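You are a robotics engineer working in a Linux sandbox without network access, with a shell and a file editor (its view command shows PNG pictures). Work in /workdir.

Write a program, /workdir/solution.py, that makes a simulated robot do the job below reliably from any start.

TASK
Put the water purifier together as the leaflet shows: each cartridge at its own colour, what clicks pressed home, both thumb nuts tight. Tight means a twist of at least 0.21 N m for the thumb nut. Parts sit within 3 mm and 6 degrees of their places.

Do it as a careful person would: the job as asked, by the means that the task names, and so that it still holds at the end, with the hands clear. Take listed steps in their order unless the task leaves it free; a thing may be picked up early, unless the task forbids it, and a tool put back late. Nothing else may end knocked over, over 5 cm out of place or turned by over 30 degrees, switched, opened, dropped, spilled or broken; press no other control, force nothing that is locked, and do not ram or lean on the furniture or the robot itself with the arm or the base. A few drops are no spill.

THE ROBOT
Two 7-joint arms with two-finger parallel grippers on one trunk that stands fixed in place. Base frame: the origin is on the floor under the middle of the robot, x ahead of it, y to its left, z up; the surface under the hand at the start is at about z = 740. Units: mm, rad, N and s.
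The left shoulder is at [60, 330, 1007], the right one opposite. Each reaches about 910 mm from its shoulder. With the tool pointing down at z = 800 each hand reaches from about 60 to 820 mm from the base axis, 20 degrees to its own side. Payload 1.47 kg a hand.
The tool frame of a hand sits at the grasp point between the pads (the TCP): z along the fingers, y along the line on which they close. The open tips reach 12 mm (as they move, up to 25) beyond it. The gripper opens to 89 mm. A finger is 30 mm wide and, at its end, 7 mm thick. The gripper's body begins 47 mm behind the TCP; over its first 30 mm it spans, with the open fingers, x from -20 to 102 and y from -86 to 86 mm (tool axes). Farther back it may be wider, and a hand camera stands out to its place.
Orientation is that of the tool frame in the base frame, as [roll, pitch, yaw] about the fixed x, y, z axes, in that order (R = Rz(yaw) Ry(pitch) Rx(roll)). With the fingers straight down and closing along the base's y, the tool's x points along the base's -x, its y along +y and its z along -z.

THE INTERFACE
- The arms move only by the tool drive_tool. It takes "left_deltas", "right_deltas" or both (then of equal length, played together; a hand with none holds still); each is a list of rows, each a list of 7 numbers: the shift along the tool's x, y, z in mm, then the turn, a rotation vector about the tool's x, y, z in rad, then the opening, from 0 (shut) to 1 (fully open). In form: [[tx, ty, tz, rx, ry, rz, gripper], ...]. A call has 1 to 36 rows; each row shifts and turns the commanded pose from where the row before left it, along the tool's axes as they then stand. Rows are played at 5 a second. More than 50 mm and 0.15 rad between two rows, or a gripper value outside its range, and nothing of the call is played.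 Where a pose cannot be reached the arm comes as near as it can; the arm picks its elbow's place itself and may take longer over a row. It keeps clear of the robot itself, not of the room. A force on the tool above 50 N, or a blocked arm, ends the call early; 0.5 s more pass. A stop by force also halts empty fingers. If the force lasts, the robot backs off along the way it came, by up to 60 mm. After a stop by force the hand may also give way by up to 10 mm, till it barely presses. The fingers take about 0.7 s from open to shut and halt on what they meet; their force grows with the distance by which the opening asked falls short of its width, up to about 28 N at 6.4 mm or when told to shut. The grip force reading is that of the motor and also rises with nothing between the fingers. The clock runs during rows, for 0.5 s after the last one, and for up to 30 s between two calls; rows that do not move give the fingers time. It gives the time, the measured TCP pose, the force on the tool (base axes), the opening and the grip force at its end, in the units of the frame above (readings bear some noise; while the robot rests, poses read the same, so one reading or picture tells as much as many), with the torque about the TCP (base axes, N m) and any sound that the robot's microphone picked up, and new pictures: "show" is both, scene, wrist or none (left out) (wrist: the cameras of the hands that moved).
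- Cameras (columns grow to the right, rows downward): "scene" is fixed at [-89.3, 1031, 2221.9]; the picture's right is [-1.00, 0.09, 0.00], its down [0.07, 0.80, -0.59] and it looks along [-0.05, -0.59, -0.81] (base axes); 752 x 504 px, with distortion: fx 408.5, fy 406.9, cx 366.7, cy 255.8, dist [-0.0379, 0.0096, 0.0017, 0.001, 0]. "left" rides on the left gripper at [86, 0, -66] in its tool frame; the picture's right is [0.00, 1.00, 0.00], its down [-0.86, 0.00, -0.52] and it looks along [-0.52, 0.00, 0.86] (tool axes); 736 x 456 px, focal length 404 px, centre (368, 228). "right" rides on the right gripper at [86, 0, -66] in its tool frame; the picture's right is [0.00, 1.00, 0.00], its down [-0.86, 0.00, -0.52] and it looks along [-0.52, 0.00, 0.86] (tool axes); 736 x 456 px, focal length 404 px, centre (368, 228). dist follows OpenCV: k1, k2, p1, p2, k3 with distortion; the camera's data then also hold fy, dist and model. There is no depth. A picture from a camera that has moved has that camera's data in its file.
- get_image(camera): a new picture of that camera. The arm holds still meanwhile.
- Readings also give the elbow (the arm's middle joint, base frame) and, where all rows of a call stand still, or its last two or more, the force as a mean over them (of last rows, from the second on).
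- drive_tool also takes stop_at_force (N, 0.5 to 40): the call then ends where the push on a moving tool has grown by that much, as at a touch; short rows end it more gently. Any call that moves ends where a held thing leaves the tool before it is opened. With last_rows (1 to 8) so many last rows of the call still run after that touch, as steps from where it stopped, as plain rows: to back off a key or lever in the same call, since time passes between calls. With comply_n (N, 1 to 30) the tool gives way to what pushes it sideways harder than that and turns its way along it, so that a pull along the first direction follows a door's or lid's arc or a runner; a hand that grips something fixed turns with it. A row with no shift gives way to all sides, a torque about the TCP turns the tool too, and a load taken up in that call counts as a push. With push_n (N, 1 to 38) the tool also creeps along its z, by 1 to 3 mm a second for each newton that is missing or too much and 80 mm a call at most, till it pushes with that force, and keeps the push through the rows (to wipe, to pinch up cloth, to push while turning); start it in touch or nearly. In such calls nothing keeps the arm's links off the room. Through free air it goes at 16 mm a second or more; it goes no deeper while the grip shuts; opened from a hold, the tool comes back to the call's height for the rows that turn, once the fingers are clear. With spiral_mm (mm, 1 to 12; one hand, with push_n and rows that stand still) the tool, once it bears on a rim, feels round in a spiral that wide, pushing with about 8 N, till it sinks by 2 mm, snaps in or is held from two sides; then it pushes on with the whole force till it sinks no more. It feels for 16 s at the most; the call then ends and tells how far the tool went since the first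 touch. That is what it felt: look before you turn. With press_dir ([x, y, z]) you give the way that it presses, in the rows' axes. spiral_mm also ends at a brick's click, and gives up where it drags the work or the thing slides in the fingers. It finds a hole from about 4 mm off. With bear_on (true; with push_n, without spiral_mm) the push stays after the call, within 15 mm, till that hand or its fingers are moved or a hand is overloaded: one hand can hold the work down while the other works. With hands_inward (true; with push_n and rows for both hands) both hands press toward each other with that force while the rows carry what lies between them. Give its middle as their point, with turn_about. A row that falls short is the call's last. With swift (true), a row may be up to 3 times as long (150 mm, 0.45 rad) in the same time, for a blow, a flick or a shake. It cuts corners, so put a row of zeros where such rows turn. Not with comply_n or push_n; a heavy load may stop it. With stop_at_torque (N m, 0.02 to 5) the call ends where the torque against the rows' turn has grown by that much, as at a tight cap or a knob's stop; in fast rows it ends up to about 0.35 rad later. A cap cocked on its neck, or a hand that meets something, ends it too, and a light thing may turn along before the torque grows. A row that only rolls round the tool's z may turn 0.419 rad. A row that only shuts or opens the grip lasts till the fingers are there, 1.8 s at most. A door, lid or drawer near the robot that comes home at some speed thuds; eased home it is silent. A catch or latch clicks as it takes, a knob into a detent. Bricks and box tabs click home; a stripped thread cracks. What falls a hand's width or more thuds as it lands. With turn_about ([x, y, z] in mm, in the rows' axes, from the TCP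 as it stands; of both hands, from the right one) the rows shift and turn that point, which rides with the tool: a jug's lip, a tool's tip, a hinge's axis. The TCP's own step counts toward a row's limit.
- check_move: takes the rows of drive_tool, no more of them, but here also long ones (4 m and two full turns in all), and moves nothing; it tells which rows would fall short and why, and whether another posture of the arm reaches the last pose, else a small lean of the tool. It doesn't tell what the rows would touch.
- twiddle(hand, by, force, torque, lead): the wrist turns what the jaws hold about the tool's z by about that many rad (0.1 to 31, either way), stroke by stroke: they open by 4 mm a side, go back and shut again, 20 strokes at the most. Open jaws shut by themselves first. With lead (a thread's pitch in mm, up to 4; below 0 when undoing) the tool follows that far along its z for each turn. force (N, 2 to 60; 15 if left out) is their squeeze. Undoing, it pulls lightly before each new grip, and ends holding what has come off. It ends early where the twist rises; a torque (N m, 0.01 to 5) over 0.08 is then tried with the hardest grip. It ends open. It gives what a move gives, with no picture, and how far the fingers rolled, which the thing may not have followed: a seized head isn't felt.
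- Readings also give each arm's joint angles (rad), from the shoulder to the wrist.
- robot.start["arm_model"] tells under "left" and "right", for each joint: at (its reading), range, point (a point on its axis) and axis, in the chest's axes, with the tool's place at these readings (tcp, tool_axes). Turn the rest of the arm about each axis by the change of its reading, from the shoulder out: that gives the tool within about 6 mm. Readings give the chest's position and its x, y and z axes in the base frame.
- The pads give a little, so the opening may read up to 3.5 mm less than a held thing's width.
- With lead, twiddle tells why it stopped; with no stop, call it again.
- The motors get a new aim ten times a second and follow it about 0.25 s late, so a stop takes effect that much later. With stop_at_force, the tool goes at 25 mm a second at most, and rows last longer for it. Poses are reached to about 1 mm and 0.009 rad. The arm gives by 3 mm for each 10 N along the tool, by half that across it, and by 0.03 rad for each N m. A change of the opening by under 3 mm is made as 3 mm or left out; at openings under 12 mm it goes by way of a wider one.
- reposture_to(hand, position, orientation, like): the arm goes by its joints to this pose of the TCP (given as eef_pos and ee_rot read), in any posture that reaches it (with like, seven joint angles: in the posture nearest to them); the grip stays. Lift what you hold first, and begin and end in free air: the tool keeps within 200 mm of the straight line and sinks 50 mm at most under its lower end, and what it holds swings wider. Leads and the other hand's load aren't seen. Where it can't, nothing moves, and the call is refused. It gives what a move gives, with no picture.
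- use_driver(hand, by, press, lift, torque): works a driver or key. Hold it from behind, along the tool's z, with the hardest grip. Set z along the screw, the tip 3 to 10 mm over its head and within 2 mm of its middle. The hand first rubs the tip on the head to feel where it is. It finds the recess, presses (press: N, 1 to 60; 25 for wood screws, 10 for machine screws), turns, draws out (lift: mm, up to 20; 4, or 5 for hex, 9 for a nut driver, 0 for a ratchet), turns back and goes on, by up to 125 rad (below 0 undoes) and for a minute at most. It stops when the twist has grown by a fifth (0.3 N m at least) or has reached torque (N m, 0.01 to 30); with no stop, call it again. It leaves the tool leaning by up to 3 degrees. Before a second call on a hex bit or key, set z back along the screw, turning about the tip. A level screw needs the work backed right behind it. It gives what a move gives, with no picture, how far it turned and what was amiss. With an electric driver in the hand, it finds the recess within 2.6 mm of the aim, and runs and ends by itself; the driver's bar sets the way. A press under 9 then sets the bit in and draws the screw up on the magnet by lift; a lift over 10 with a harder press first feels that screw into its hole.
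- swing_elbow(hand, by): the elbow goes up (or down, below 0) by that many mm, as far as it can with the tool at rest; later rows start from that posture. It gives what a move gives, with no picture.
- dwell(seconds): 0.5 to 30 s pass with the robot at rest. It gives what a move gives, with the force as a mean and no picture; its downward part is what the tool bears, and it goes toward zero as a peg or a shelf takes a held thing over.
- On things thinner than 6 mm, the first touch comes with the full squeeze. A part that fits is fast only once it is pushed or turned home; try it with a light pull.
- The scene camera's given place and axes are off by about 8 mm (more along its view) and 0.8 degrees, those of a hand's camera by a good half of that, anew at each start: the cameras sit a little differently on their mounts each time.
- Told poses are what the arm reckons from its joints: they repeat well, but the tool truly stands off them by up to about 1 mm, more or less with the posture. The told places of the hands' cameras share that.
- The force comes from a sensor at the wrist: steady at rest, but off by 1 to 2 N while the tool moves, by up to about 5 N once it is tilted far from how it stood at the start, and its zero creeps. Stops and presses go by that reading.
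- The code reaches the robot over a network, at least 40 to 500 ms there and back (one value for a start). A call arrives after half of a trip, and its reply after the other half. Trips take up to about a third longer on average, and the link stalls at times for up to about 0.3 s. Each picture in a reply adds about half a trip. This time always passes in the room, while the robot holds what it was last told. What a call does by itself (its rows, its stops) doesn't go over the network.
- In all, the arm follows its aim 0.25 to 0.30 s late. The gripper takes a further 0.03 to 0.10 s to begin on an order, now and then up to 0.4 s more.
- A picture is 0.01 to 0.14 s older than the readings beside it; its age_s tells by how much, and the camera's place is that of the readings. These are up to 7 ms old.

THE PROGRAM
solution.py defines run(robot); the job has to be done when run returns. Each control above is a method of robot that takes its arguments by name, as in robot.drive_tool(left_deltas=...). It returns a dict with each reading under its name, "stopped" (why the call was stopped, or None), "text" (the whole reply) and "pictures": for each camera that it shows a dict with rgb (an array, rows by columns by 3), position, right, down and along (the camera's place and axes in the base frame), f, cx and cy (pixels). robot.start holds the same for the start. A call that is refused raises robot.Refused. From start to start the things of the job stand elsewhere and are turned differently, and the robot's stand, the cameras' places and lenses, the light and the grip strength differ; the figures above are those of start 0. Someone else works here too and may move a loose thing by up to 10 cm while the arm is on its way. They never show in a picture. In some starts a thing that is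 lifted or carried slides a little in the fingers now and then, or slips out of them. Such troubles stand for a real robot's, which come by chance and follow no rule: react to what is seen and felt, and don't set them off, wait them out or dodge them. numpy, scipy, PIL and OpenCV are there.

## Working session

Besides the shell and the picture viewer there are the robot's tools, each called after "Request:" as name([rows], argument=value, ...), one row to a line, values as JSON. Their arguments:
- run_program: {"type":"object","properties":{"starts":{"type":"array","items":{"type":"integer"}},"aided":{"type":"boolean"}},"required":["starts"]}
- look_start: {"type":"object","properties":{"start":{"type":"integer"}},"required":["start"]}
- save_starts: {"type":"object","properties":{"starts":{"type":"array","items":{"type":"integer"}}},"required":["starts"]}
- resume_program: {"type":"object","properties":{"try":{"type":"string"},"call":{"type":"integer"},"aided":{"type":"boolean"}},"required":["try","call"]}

Start 0 reads:
t: 0.0
left_eef_pos: [416.9, 200.5, 1050.4]
left_ee_rot: [3.142, 0.0, 3.14]
left_contact_force: [0.0, 0.0, 0.0]
left_wrist_torque: [0.0, 0.0, 0.0]
left_gripper_width: 88.8
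left_grip_force: 0.2
left_joint angles: [0.668, -0.353, -0.271, 2.14, -0.094, 1.342, -2.707]
left_elbow: [27.1, 374.2, 1299.1]
right_eef_pos: [361.3, -150.6, 1098.8]
right_ee_rot: [3.142, -0.002, 3.14]
right_contact_force: [0.0, 0.0, 0.0]
right_wrist_torque: [0.0, 0.0, 0.0]
right_gripper_width: 88.8
right_grip_force: 0.1
right_joint angles: [1.004, -0.459, -0.353, 2.07, -0.154, 1.506, -2.445]
right_elbow: [29.0, -412.0, 1291.9]
chest position: [-0.1, 0.1, 1007.0]
chest axes: [[1.0, -0.0004, 0.0], [0.0004, 1.0, 0.0], [0.0, 0.0, 1.0]]
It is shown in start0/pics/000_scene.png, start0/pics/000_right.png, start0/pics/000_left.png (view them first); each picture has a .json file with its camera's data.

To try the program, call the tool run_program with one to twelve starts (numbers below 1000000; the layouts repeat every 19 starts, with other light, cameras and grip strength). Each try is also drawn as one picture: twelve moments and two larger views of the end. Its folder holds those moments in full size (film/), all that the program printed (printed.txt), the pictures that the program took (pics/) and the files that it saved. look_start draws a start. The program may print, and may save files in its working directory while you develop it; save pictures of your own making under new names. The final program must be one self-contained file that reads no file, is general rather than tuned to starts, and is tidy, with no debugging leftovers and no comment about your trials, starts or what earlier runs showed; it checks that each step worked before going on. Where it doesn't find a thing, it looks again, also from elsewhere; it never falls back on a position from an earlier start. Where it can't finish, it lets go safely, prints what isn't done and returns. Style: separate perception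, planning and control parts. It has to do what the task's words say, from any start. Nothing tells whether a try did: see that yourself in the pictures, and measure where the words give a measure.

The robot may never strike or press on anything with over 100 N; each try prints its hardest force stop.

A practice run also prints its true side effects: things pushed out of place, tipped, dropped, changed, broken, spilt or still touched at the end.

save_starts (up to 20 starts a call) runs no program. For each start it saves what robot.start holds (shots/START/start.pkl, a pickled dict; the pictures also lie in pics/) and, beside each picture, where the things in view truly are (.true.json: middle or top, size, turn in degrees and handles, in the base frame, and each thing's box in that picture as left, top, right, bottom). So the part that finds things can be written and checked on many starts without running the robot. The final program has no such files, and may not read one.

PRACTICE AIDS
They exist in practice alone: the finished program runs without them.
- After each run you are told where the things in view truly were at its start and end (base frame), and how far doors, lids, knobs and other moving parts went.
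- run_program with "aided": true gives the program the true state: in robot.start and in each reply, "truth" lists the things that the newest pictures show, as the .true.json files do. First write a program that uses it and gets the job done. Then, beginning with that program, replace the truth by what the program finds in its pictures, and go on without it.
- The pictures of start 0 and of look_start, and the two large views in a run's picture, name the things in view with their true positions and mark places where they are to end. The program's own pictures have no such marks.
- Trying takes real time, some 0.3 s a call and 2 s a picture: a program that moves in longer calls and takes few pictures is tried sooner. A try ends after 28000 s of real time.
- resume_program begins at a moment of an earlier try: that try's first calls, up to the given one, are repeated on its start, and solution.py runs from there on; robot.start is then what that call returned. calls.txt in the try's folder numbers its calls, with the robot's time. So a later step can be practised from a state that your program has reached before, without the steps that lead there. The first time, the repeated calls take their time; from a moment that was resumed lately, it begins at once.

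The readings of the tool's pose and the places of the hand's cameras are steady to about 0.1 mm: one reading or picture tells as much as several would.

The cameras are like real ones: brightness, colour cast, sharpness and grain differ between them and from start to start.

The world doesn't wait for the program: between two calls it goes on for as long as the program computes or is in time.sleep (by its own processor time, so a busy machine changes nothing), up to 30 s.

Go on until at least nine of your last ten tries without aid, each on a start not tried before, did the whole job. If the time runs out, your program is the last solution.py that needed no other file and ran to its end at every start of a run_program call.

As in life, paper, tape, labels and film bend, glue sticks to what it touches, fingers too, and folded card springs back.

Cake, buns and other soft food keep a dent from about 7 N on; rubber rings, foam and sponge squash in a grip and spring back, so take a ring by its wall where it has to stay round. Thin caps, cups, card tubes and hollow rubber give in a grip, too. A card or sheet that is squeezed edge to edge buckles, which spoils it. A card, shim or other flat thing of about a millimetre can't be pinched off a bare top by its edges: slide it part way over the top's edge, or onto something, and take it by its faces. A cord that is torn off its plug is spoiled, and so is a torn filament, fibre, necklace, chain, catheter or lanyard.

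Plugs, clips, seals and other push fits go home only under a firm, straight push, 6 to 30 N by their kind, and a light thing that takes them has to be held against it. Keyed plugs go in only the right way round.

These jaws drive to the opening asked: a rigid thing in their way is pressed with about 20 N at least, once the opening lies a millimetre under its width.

```bash
cd /workdir; ls -laR . | head -100; cat start0/pics/*.json; nproc; free -g; python3 -c "import cv2, scipy, numpy; print(cv2.__version__, scipy.__version__, numpy.__version__)"
```

```text
.:
total 16
drwxr-xr-x  4 agent agent 4096 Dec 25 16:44 .
drwxr-xr-x 22 root  root  4096 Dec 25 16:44 ..
drwxr-xr-x  2 agent agent 4096 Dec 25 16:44 pics
drwxr-xr-x  3 agent agent 4096 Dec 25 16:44 start0

./pics:
total 8
drwxr-xr-x 2 agent agent 4096 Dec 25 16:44 .
drwxr-xr-x 4 agent agent 4096 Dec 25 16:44 ..

./start0:
total 12
drwxr-xr-x 3 agent agent 4096 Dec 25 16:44 .
drwxr-xr-x 4 agent agent 4096 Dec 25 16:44 ..
drwxr-xr-x 2 agent agent 4096 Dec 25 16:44 pics

./start0/pics:
total 1348
drwxr-xr-x 2 agent agent   4096 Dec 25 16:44 .
drwxr-xr-x 3 agent agent   4096 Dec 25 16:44 ..
-rw-r--r-- 1 agent agent    193 Jan  1  1970 000_left.json
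-rw-r--r-- 1 agent agent 428203 Jan  1  1970 000_left.png
-rw-r--r-- 1 agent agent    195 Jan  1  1970 000_right.json
-rw-r--r-- 1 agent agent 373637 Jan  1  1970 000_right.png
-rw-r--r-- 1 agent agent    274 Jan  1  1970 000_scene.json
-rw-r--r-- 1 agent agent 552946 Jan  1  1970 000_scene.png
{"position": [330.4, 200.8, 1116.9], "right": [0.0012, 1.0, -0.0011], "down": [0.855, -0.0004, 0.5186], "along": [0.5186, -0.0014, -0.855], "f": 403.6, "cx": 368.0, "cy": 228.0, "age_s": 0.091}{"position": [274.5, -151.0, 1165.0], "right": [0.0015, 1.0, -0.0014], "down": [0.8556, -0.0006, 0.5178], "along": [0.5178, -0.002, -0.8556], "f": 403.6, "cx": 368.0, "cy": 228.0, "age_s": 0.112}{"position": [-89.3, 1031.0, 2221.9], "right": [-0.9958, 0.0914, 0.0], "down": [0.0737, 0.8027, -0.5917], "along": [-0.0541, -0.5893, -0.8061], "f": 408.5, "cx": 366.7, "cy": 255.8, "fy": 406.9, "dist": [-0.0379, 0.0096, 0.0017, 0.001, 0], "model": "radial", "age_s": 0.112}2
               total        used        free      shared  buff/cache   available
Mem:               3           0           3           0           0           3
Swap:              0           0           0
4.12.0 1.16.1 2.3.5
```

View /workdir/start0/pics/000_scene.png

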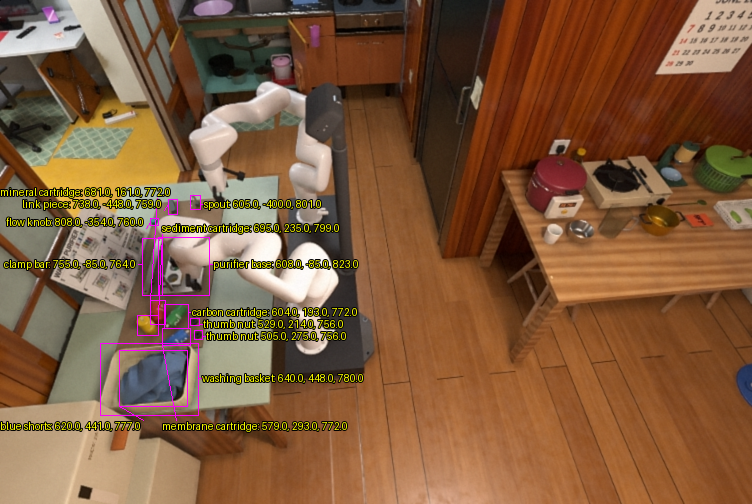

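View /workdir/start0/pics/000_right.png

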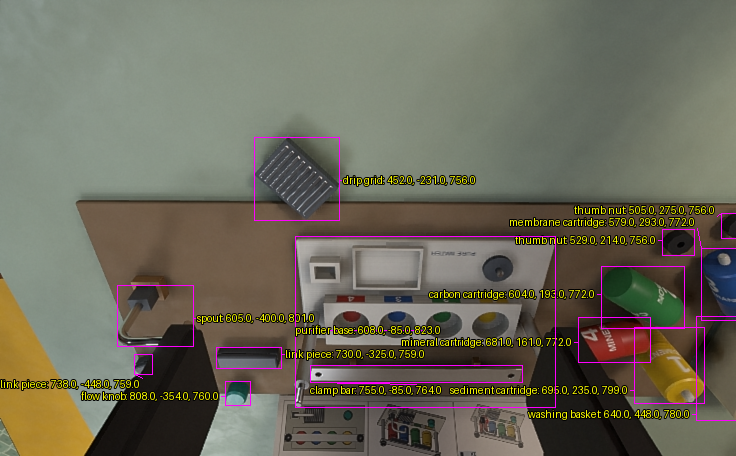

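View /workdir/start0/pics/000_left.png

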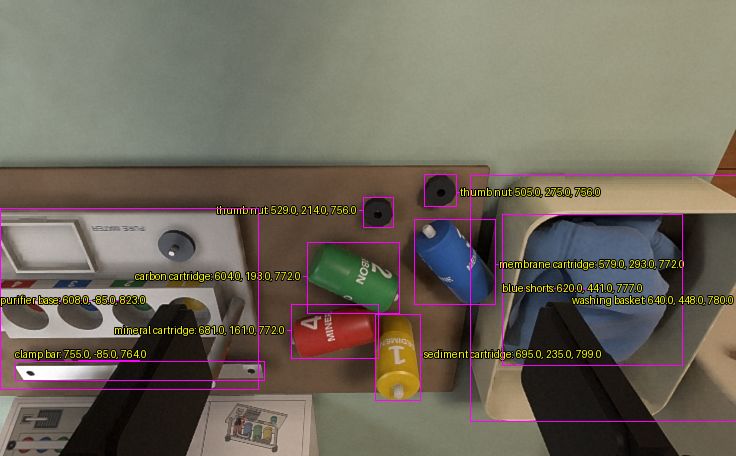

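Request:
save_starts(starts=[0,1,2,3,4,5,6,7,8,9,10,11,12,13,14,15,16,17,18])

```text
shots/0: start.pkl, pics/000_scene.true.json, pics/000_right.true.json, pics/000_left.true.json
shots/1: start.pkl, pics/000_scene.true.json, pics/000_right.true.json, pics/000_left.true.json
shots/2: start.pkl, pics/000_scene.true.json, pics/000_right.true.json, pics/000_left.true.json
shots/3: start.pkl, pics/000_scene.true.json, pics/000_right.true.json, pics/000_left.true.json
shots/4: start.pkl, pics/000_scene.true.json, pics/000_right.true.json, pics/000_left.true.json
shots/5: start.pkl, pics/000_scene.true.json, pics/000_right.true.json, pics/000_left.true.json
shots/6: start.pkl, pics/000_scene.true.json, pics/000_right.true.json, pics/000_left.true.json
shots/7: start.pkl, pics/000_scene.true.json, pics/000_right.true.json, pics/000_left.true.json
shots/8: start.pkl, pics/000_scene.true.json, pics/000_right.true.json, pics/000_left.true.json
shots/9: start.pkl, pics/000_scene.true.json, pics/000_right.true.json, pics/000_left.true.json
shots/10: start.pkl, pics/000_scene.true.json, pics/000_right.true.json, pics/000_left.true.json
shots/11: start.pkl, pics/000_scene.true.json, pics/000_right.true.json, pics/000_left.true.json
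shots/12: start.pkl, pics/000_scene.true.json, pics/000_right.true.json, pics/000_left.true.json
shots/13: start.pkl, pics/000_scene.true.json, pics/000_right.true.json, pics/000_left.true.json
shots/14: start.pkl, pics/000_scene.true.json, pics/000_right.true.json, pics/000_left.true.json
shots/15: start.pkl, pics/000_scene.true.json, pics/000_right.true.json, pics/000_left.true.json
shots/16: start.pkl, pics/000_scene.true.json, pics/000_right.true.json, pics/000_left.true.json
shots/17: start.pkl, pics/000_scene.true.json, pics/000_right.true.json, pics/000_left.true.json
shots/18: start.pkl, pics/000_scene.true.json, pics/000_right.true.json, pics/000_left.true.json
```

Request:
look_start(start=1)

```text
t: 0.0
left_eef_pos: [411.6, 211.8, 1096.1]
left_ee_rot: [3.14, 0.0, 3.14]
left_contact_force: [0.0, 0.0, 0.0]
left_wrist_torque: [0.0, 0.0, 0.0]
left_gripper_width: 88.9
left_grip_force: 0.0
left_joint angles: [0.646, -0.374, -0.255, 2.028, -0.094, 1.477, -2.728]
left_elbow: [21.1, 376.2, 1298.2]
right_eef_pos: [426.3, -181.3, 1031.8]
right_ee_rot: [3.142, 0.0, 3.14]
right_contact_force: [0.0, 0.0, 0.0]
right_wrist_torque: [0.0, 0.0, 0.0]
right_gripper_width: 88.9
right_grip_force: 0.0
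right_joint angles: [1.426, -0.471, -0.86, 2.129, -0.36, 1.347, -2.433]
right_elbow: [83.8, -437.0, 1284.0]
chest position: [-0.0, -0.1, 1007.0]
chest axes: [[1.0, -0.0004, 0.0], [0.0004, 1.0, 0.0], [0.0, 0.0, 1.0]]
pictures: runs/002_start1/pics/000_scene.png, runs/002_start1/pics/000_right.png, runs/002_start1/pics/000_left.png
```

```bash
cd /workdir; cat shots/0/pics/000_scene.true.json; echo; cat shots/0/pics/000_right.true.json; echo; python3 -c "
import pickle
d=pickle.load(open('shots/0/start.pkl','rb'))
for k,v in d.items():
    if k=='pictures':
        for c,p in v.items(): print(c,{a:(b if a!='rgb' else b.shape) for a,b in p.items()})
    else: print(k,repr(v))
"
```

```text
{"time_s": 0.0, "things": [{"name": "clamp bar", "centre": [755.0, -85.0, 764.0], "size": [308.0, 26.0, 6.0], "yaw": -90.0, "tilt": 0, "foot_top_z": [761.0, 767.0], "box": [142, 238, 162, 295]}, {"name": "drip grid", "centre": [452.0, -231.0, 756.0], "size": [75.0, 53.0, 21.0], "yaw": 46.0, "tilt": 7, "foot_top_z": [740.0, 771.0]}, {"name": "sediment cartridge", "centre": [695.0, 235.0, 799.0], "size": [46.0, 46.0, 101.0], "yaw": -90.0, "tilt": 0, "foot_top_z": [749.0, 850.0], "box": [137, 315, 158, 335]}, {"name": "carbon cartridge", "centre": [604.0, 193.0, 772.0], "size": [46.0, 46.0, 101.0], "yaw": 149.0, "tilt": 90, "foot_top_z": [748.0, 796.0], "box": [164, 304, 188, 328]}, {"name": "membrane cartridge", "centre": [579.0, 293.0, 772.0], "size": [46.0, 46.0, 101.0], "yaw": 129.0, "tilt": 90, "foot_top_z": [748.0, 796.0], "box": [162, 328, 190, 345]}, {"name": "mineral cartridge", "centre": [681.0, 161.0, 772.0], "size": [46.0, 46.0, 101.0], "yaw": 18.0, "tilt": 90, "foot_top_z": [746.0, 798.0], "box": [150, 300, 165, 324]}, {"name": "link piece", "centre": [730.0, -325.0, 759.0], "size":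 [86.0, 24.0, 20.0], "yaw": -90.0, "tilt": 0, "foot_top_z": [749.0, 769.0]}, {"name": "link piece", "centre": [738.0, -448.0, 759.0], "size": [86.0, 24.0, 20.0], "yaw": -69.0, "tilt": 0, "foot_top_z": [749.0, 769.0], "box": [168, 199, 177, 214]}, {"name": "thumb nut", "centre": [529.0, 214.0, 756.0], "size": [30.0, 30.0, 15.0], "yaw": 177.0, "tilt": 0, "foot_top_z": [749.0, 764.0], "box": [190, 318, 199, 325]}, {"name": "thumb nut", "centre": [505.0, 275.0, 756.0], "size": [30.0, 30.0, 15.0], "yaw": -150.0, "tilt": 0, "foot_top_z": [749.0, 764.0], "box": [194, 330, 202, 339]}, {"name": "spout", "centre": [605.0, -400.0, 801.0], "size": [89.0, 18.0, 106.0], "yaw": -90.0, "tilt": 4, "foot_top_z": [745.0, 856.0], "box": [190, 195, 200, 209]}, {"name": "flow knob", "centre": [808.0, -354.0, 760.0], "size": [32.0, 32.0, 22.0], "yaw": -62.0, "tilt": 0, "foot_top_z": [749.0, 771.0], "box": [150, 218, 158, 225]}, {"name": "blue shorts", "centre": [620.0, 441.0, 777.0], "corners": [[545.0, 349.0, 778.0], [769.0, 404.0, 746.0], [743.0, 523.0, 747.0], [514.0, 496.0, 745.0]], "top_z": 859.0, "own_corners": [[609.0, 396.0, 745.0], [739.0, 405.0, 745.0], [738.0, 509.0, 750.0], [589.0, 535.0, 746.0]], "lies_open": 0.18, "neck": [695.0, 462.0, 745.0], "box": [119, 350, 187, 406]}, {"name": "purifier base", "centre": [608.0, -85.0, 823.0], "size": [310.0, 163.0, 148.0], "yaw": -90.0, "tilt": 0, "foot_top_z": [749.0, 896.0], "box": [158, 237, 209, 295]}, {"name": "washing basket", "centre": [640.0, 448.0, 780.0], "size": [290.0, 216.0, 80.0], "yaw": 0.0, "tilt": 0, "foot_top_z": [740.0, 820.0], "box": [100, 343, 198, 415]}]}
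{"time_s": 0.0, "things": [{"name": "clamp bar", "centre": [755.0, -85.0, 764.0], "size": [308.0, 26.0, 6.0], "yaw": -90.0, "tilt": 0, "foot_top_z": [761.0, 767.0], "box": [310, 365, 522, 382]}, {"name": "drip grid", "centre": [452.0, -231.0, 756.0], "size": [75.0, 53.0, 21.0], "yaw": 46.0, "tilt": 7, "foot_top_z": [740.0, 771.0], "box": [254, 137, 339, 220]}, {"name": "sediment cartridge", "centre": [695.0, 235.0, 799.0], "size": [46.0, 46.0, 101.0], "yaw": -90.0, "tilt": 0, "foot_top_z": [749.0, 850.0], "box": [634, 327, 704, 403]}, {"name": "carbon cartridge", "centre": [604.0, 193.0, 772.0], "size": [46.0, 46.0, 101.0], "yaw": 149.0, "tilt": 90, "foot_top_z": [748.0, 796.0], "box": [601, 266, 684, 328]}, {"name": "membrane cartridge", "centre": [579.0, 293.0, 772.0], "size": [46.0, 46.0, 101.0], "yaw": 129.0, "tilt": 90, "foot_top_z": [748.0, 796.0], "box": [701, 248, 736, 320]}, {"name": "mineral cartridge", "centre": [681.0, 161.0, 772.0], "size": [46.0, 46.0, 101.0], "yaw": 18.0, "tilt": 90, "foot_top_z": [746.0, 798.0], "box": [578, 317, 650, 362]}, {"name": "link piece", "centre": [730.0, -325.0, 759.0], "size": [86.0, 24.0, 20.0], "yaw": -90.0, "tilt": 0, "foot_top_z": [749.0, 769.0], "box": [216, 347, 281, 368]}, {"name": "link piece", "centre": [738.0, -448.0, 759.0], "size": [86.0, 24.0, 20.0], "yaw": -69.0, "tilt": 0, "foot_top_z": [749.0, 769.0], "box": [134, 354, 152, 374]}, {"name": "thumb nut", "centre": [529.0, 214.0, 756.0], "size": [30.0, 30.0, 15.0], "yaw": 177.0, "tilt": 0, "foot_top_z": [749.0, 764.0], "box": [662, 229, 694, 255]}, {"name": "thumb nut", "centre": [505.0, 275.0, 756.0], "size": [30.0, 30.0, 15.0], "yaw": -150.0, "tilt": 0, "foot_top_z": [749.0, 764.0], "box": [721, 213, 736, 238]}, {"name": "spout", "centre": [605.0, -400.0, 801.0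], "size": [89.0, 18.0, 106.0], "yaw": -90.0, "tilt": 4, "foot_top_z": [745.0, 856.0], "box": [117, 285, 193, 346]}, {"name": "flow knob", "centre": [808.0, -354.0, 760.0], "size": [32.0, 32.0, 22.0], "yaw": -62.0, "tilt": 0, "foot_top_z": [749.0, 771.0], "box": [225, 381, 250, 405]}, {"name": "blue shorts", "centre": [620.0, 441.0, 777.0], "corners": [[545.0, 349.0, 778.0], [769.0, 404.0, 746.0], [743.0, 523.0, 747.0], [514.0, 496.0, 745.0]], "top_z": 859.0, "own_corners": [[609.0, 396.0, 745.0], [739.0, 405.0, 745.0], [738.0, 509.0, 750.0], [589.0, 535.0, 746.0]], "lies_open": 0.18, "neck": [695.0, 462.0, 745.0]}, {"name": "purifier base", "centre": [608.0, -85.0, 823.0], "size": [310.0, 163.0, 148.0], "yaw": -90.0, "tilt": 0, "foot_top_z": [749.0, 896.0], "box": [295, 236, 555, 407]}, {"name": "washing basket", "centre": [640.0, 448.0, 780.0], "size": [290.0, 216.0, 80.0], "yaw": 0.0, "tilt": 0, "foot_top_z": [740.0, 820.0], "box": [696, 316, 736, 420]}]}
stopped None
text 't: 0.0\nleft_eef_pos: [416.9, 200.5, 1050.4]\nleft_ee_rot: [3.142, 0.0, 3.14]\nleft_contact_force: [0.0, 0.0, 0.0]\nleft_wrist_torque: [0.0, 0.0, 0.0]\nleft_gripper_width: 88.8\nleft_grip_force: 0.2\nleft_joint angles: [0.668, -0.353, -0.271, 2.14, -0.094, 1.342, -2.707]\nleft_elbow: [27.1, 374.2, 1299.1]\nright_eef_pos: [361.3, -150.6, 1098.8]\nright_ee_rot: [3.142, -0.002, 3.14]\nright_contact_force: [0.0, 0.0, 0.0]\nright_wrist_torque: [0.0, 0.0, 0.0]\nright_gripper_width: 88.8\nright_grip_force: 0.1\nright_joint angles: [1.004, -0.459, -0.353, 2.07, -0.154, 1.506, -2.445]\nright_elbow: [29.0, -412.0, 1291.9]\nchest position: [-0.1, 0.1, 1007.0]\nchest axes: [[1.0, -0.0004, 0.0], [0.0004, 1.0, 0.0], [0.0, 0.0, 1.0]]'
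t 0.0
left_eef_pos [416.9, 200.5, 1050.4]
left_ee_rot [3.142, 0.0, 3.14]
left_contact_force [0.0, 0.0, 0.0]
left_wrist_torque [0.0, 0.0, 0.0]
left_gripper_width 88.8
left_grip_force 0.2
left_joint angles [0.668, -0.353, -0.271, 2.14, -0.094, 1.342, -2.707]
left_elbow [27.1, 374.2, 1299.1]
right_eef_pos [361.3, -150.6, 1098.8]
right_ee_rot [3.142, -0.002, 3.14]
right_contact_force [0.0, 0.0, 0.0]
right_wrist_torque [0.0, 0.0, 0.0]
right_gripper_width 88.8
right_grip_force 0.1
right_joint angles [1.004, -0.459, -0.353, 2.07, -0.154, 1.506, -2.445]
right_elbow [29.0, -412.0, 1291.9]
chest position [-0.1, 0.1, 1007.0]
chest axes [[1.0, -0.0004, 0.0], [0.0004, 1.0, 0.0], [0.0, 0.0, 1.0]]
scene {'position': array([ -89.3, 1031. , 2221.9]), 'right': array([-0.9958,  0.0914,  0.    ]), 'down': array([ 0.0737,  0.8027, -0.5917]), 'along': array([-0.0541, -0.5893, -0.8061]), 'f': 408.5, 'cx': 366.7, 'cy': 255.8, 'fy': 406.9, 'dist': array([-0.0379,  0.0096,  0.0017,  0.001 ,  0.    ]), 'model': 'radial', 'age_s': 0.112, 'rgb': (504, 752, 3)}
right {'position': array([ 274.5, -151. , 1165. ]), 'right': array([ 0.0015,  1.    , -0.0014]), 'down': array([ 8.556e-01, -6.000e-04,  5.178e-01]), 'along': array([ 0.5178, -0.002 , -0.8556]), 'f': 403.6, 'cx': 368.0, 'cy': 228.0, 'age_s': 0.112, 'rgb': (456, 736, 3)}
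left {'position': array([ 330.4,  200.8, 1116.9]), 'right': array([ 0.0012,  1.    , -0.0011]), 'down': array([ 8.550e-01, -4.000e-04,  5.186e-01]), 'along': array([ 0.5186, -0.0014, -0.855 ]), 'f': 403.6, 'cx': 368.0, 'cy': 228.0, 'age_s': 0.091, 'rgb': (456, 736, 3)}
arm_model {'left': {'at': [0.66794, -0.35186, -0.26983, 2.1403, -0.09442, 1.34268, -2.70683], 'range': [[-3.05433, 3.05433], [-2.02458, 2.05949], [-3.05433, 3.05433], [-0.05236, 3.15905], [-3.05433, 3.05433], [-1.65806, 3.10669], [-3.05433, 3.05433]], 'point': [[60.0, 330.0, 0.0], [60.0, 330.0, 0.0], [-19.3, 392.5, 275.0], [26.7, 374.1, 292.5], [348.1, 232.7, 290.1], [348.1, 232.7, 290.1], [417.0, 200.6, 193.1]], 'axis': [[0.0, 0.0, -1.0], [0.6194, 0.7851, 0.0], [0.2706, -0.2135, -0.9387], [0.4005, 0.9117, -0.0919], [-0.8832, 0.4108, 0.2264], [0.4217, 0.9067, -0.0001], [0.0002, 0.0, 1.0]], 'slides': [False, False, False, False, False, False, False], 'tcp': [416.9, 200.6, 43.3], 'tool_axes': [[-1.0, 0.0007, 0.0002], [0.0007, 1.0, 0.0], [-0.0002, 0.0, -1.0]]}, 'right': {'at': [1.00391, -0.45885, -0.35308, 2.07066, -0.15359, 1.50692, -2.44538], 'range': [[-3.05433, 3.05433], [-2.02458, 2.05949], [-3.05433, 3.05433], [-0.05236, 3.15905], [-3.05433, 3.05433], [-1.65806, 3.10669], [-3.05433, 3.05433]], 'point': [[60.0, -330.0, 0.0], [60.0, -330.0, 0.0], [-9.7, -439.5, 262.7], [29.3, -412.0, 284.5], [303.3, -199.1, 338.7], [303.3, -199.1, 338.7], [361.6, -150.5, 241.6]], 'axis': [[0.0, 0.0, 1.0], [-0.8436, 0.537, 0.0], [-0.2379, -0.3737, 0.8965], [-0.625, 0.7654, 0.1532], [0.7665, 0.6389, -0.0649], [-0.6403, 0.7682, 0.0004], [-0.0011, -0.0003, -1.0]], 'slides': [False, False, False, False, False, False, False], 'tcp': [361.4, -150.5, 91.8], 'tool_axes': [[-1.0, 0.0014, 0.0011], [0.0014, 1.0, -0.0003], [-0.0011, -0.0003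, -1.0]]}}
```

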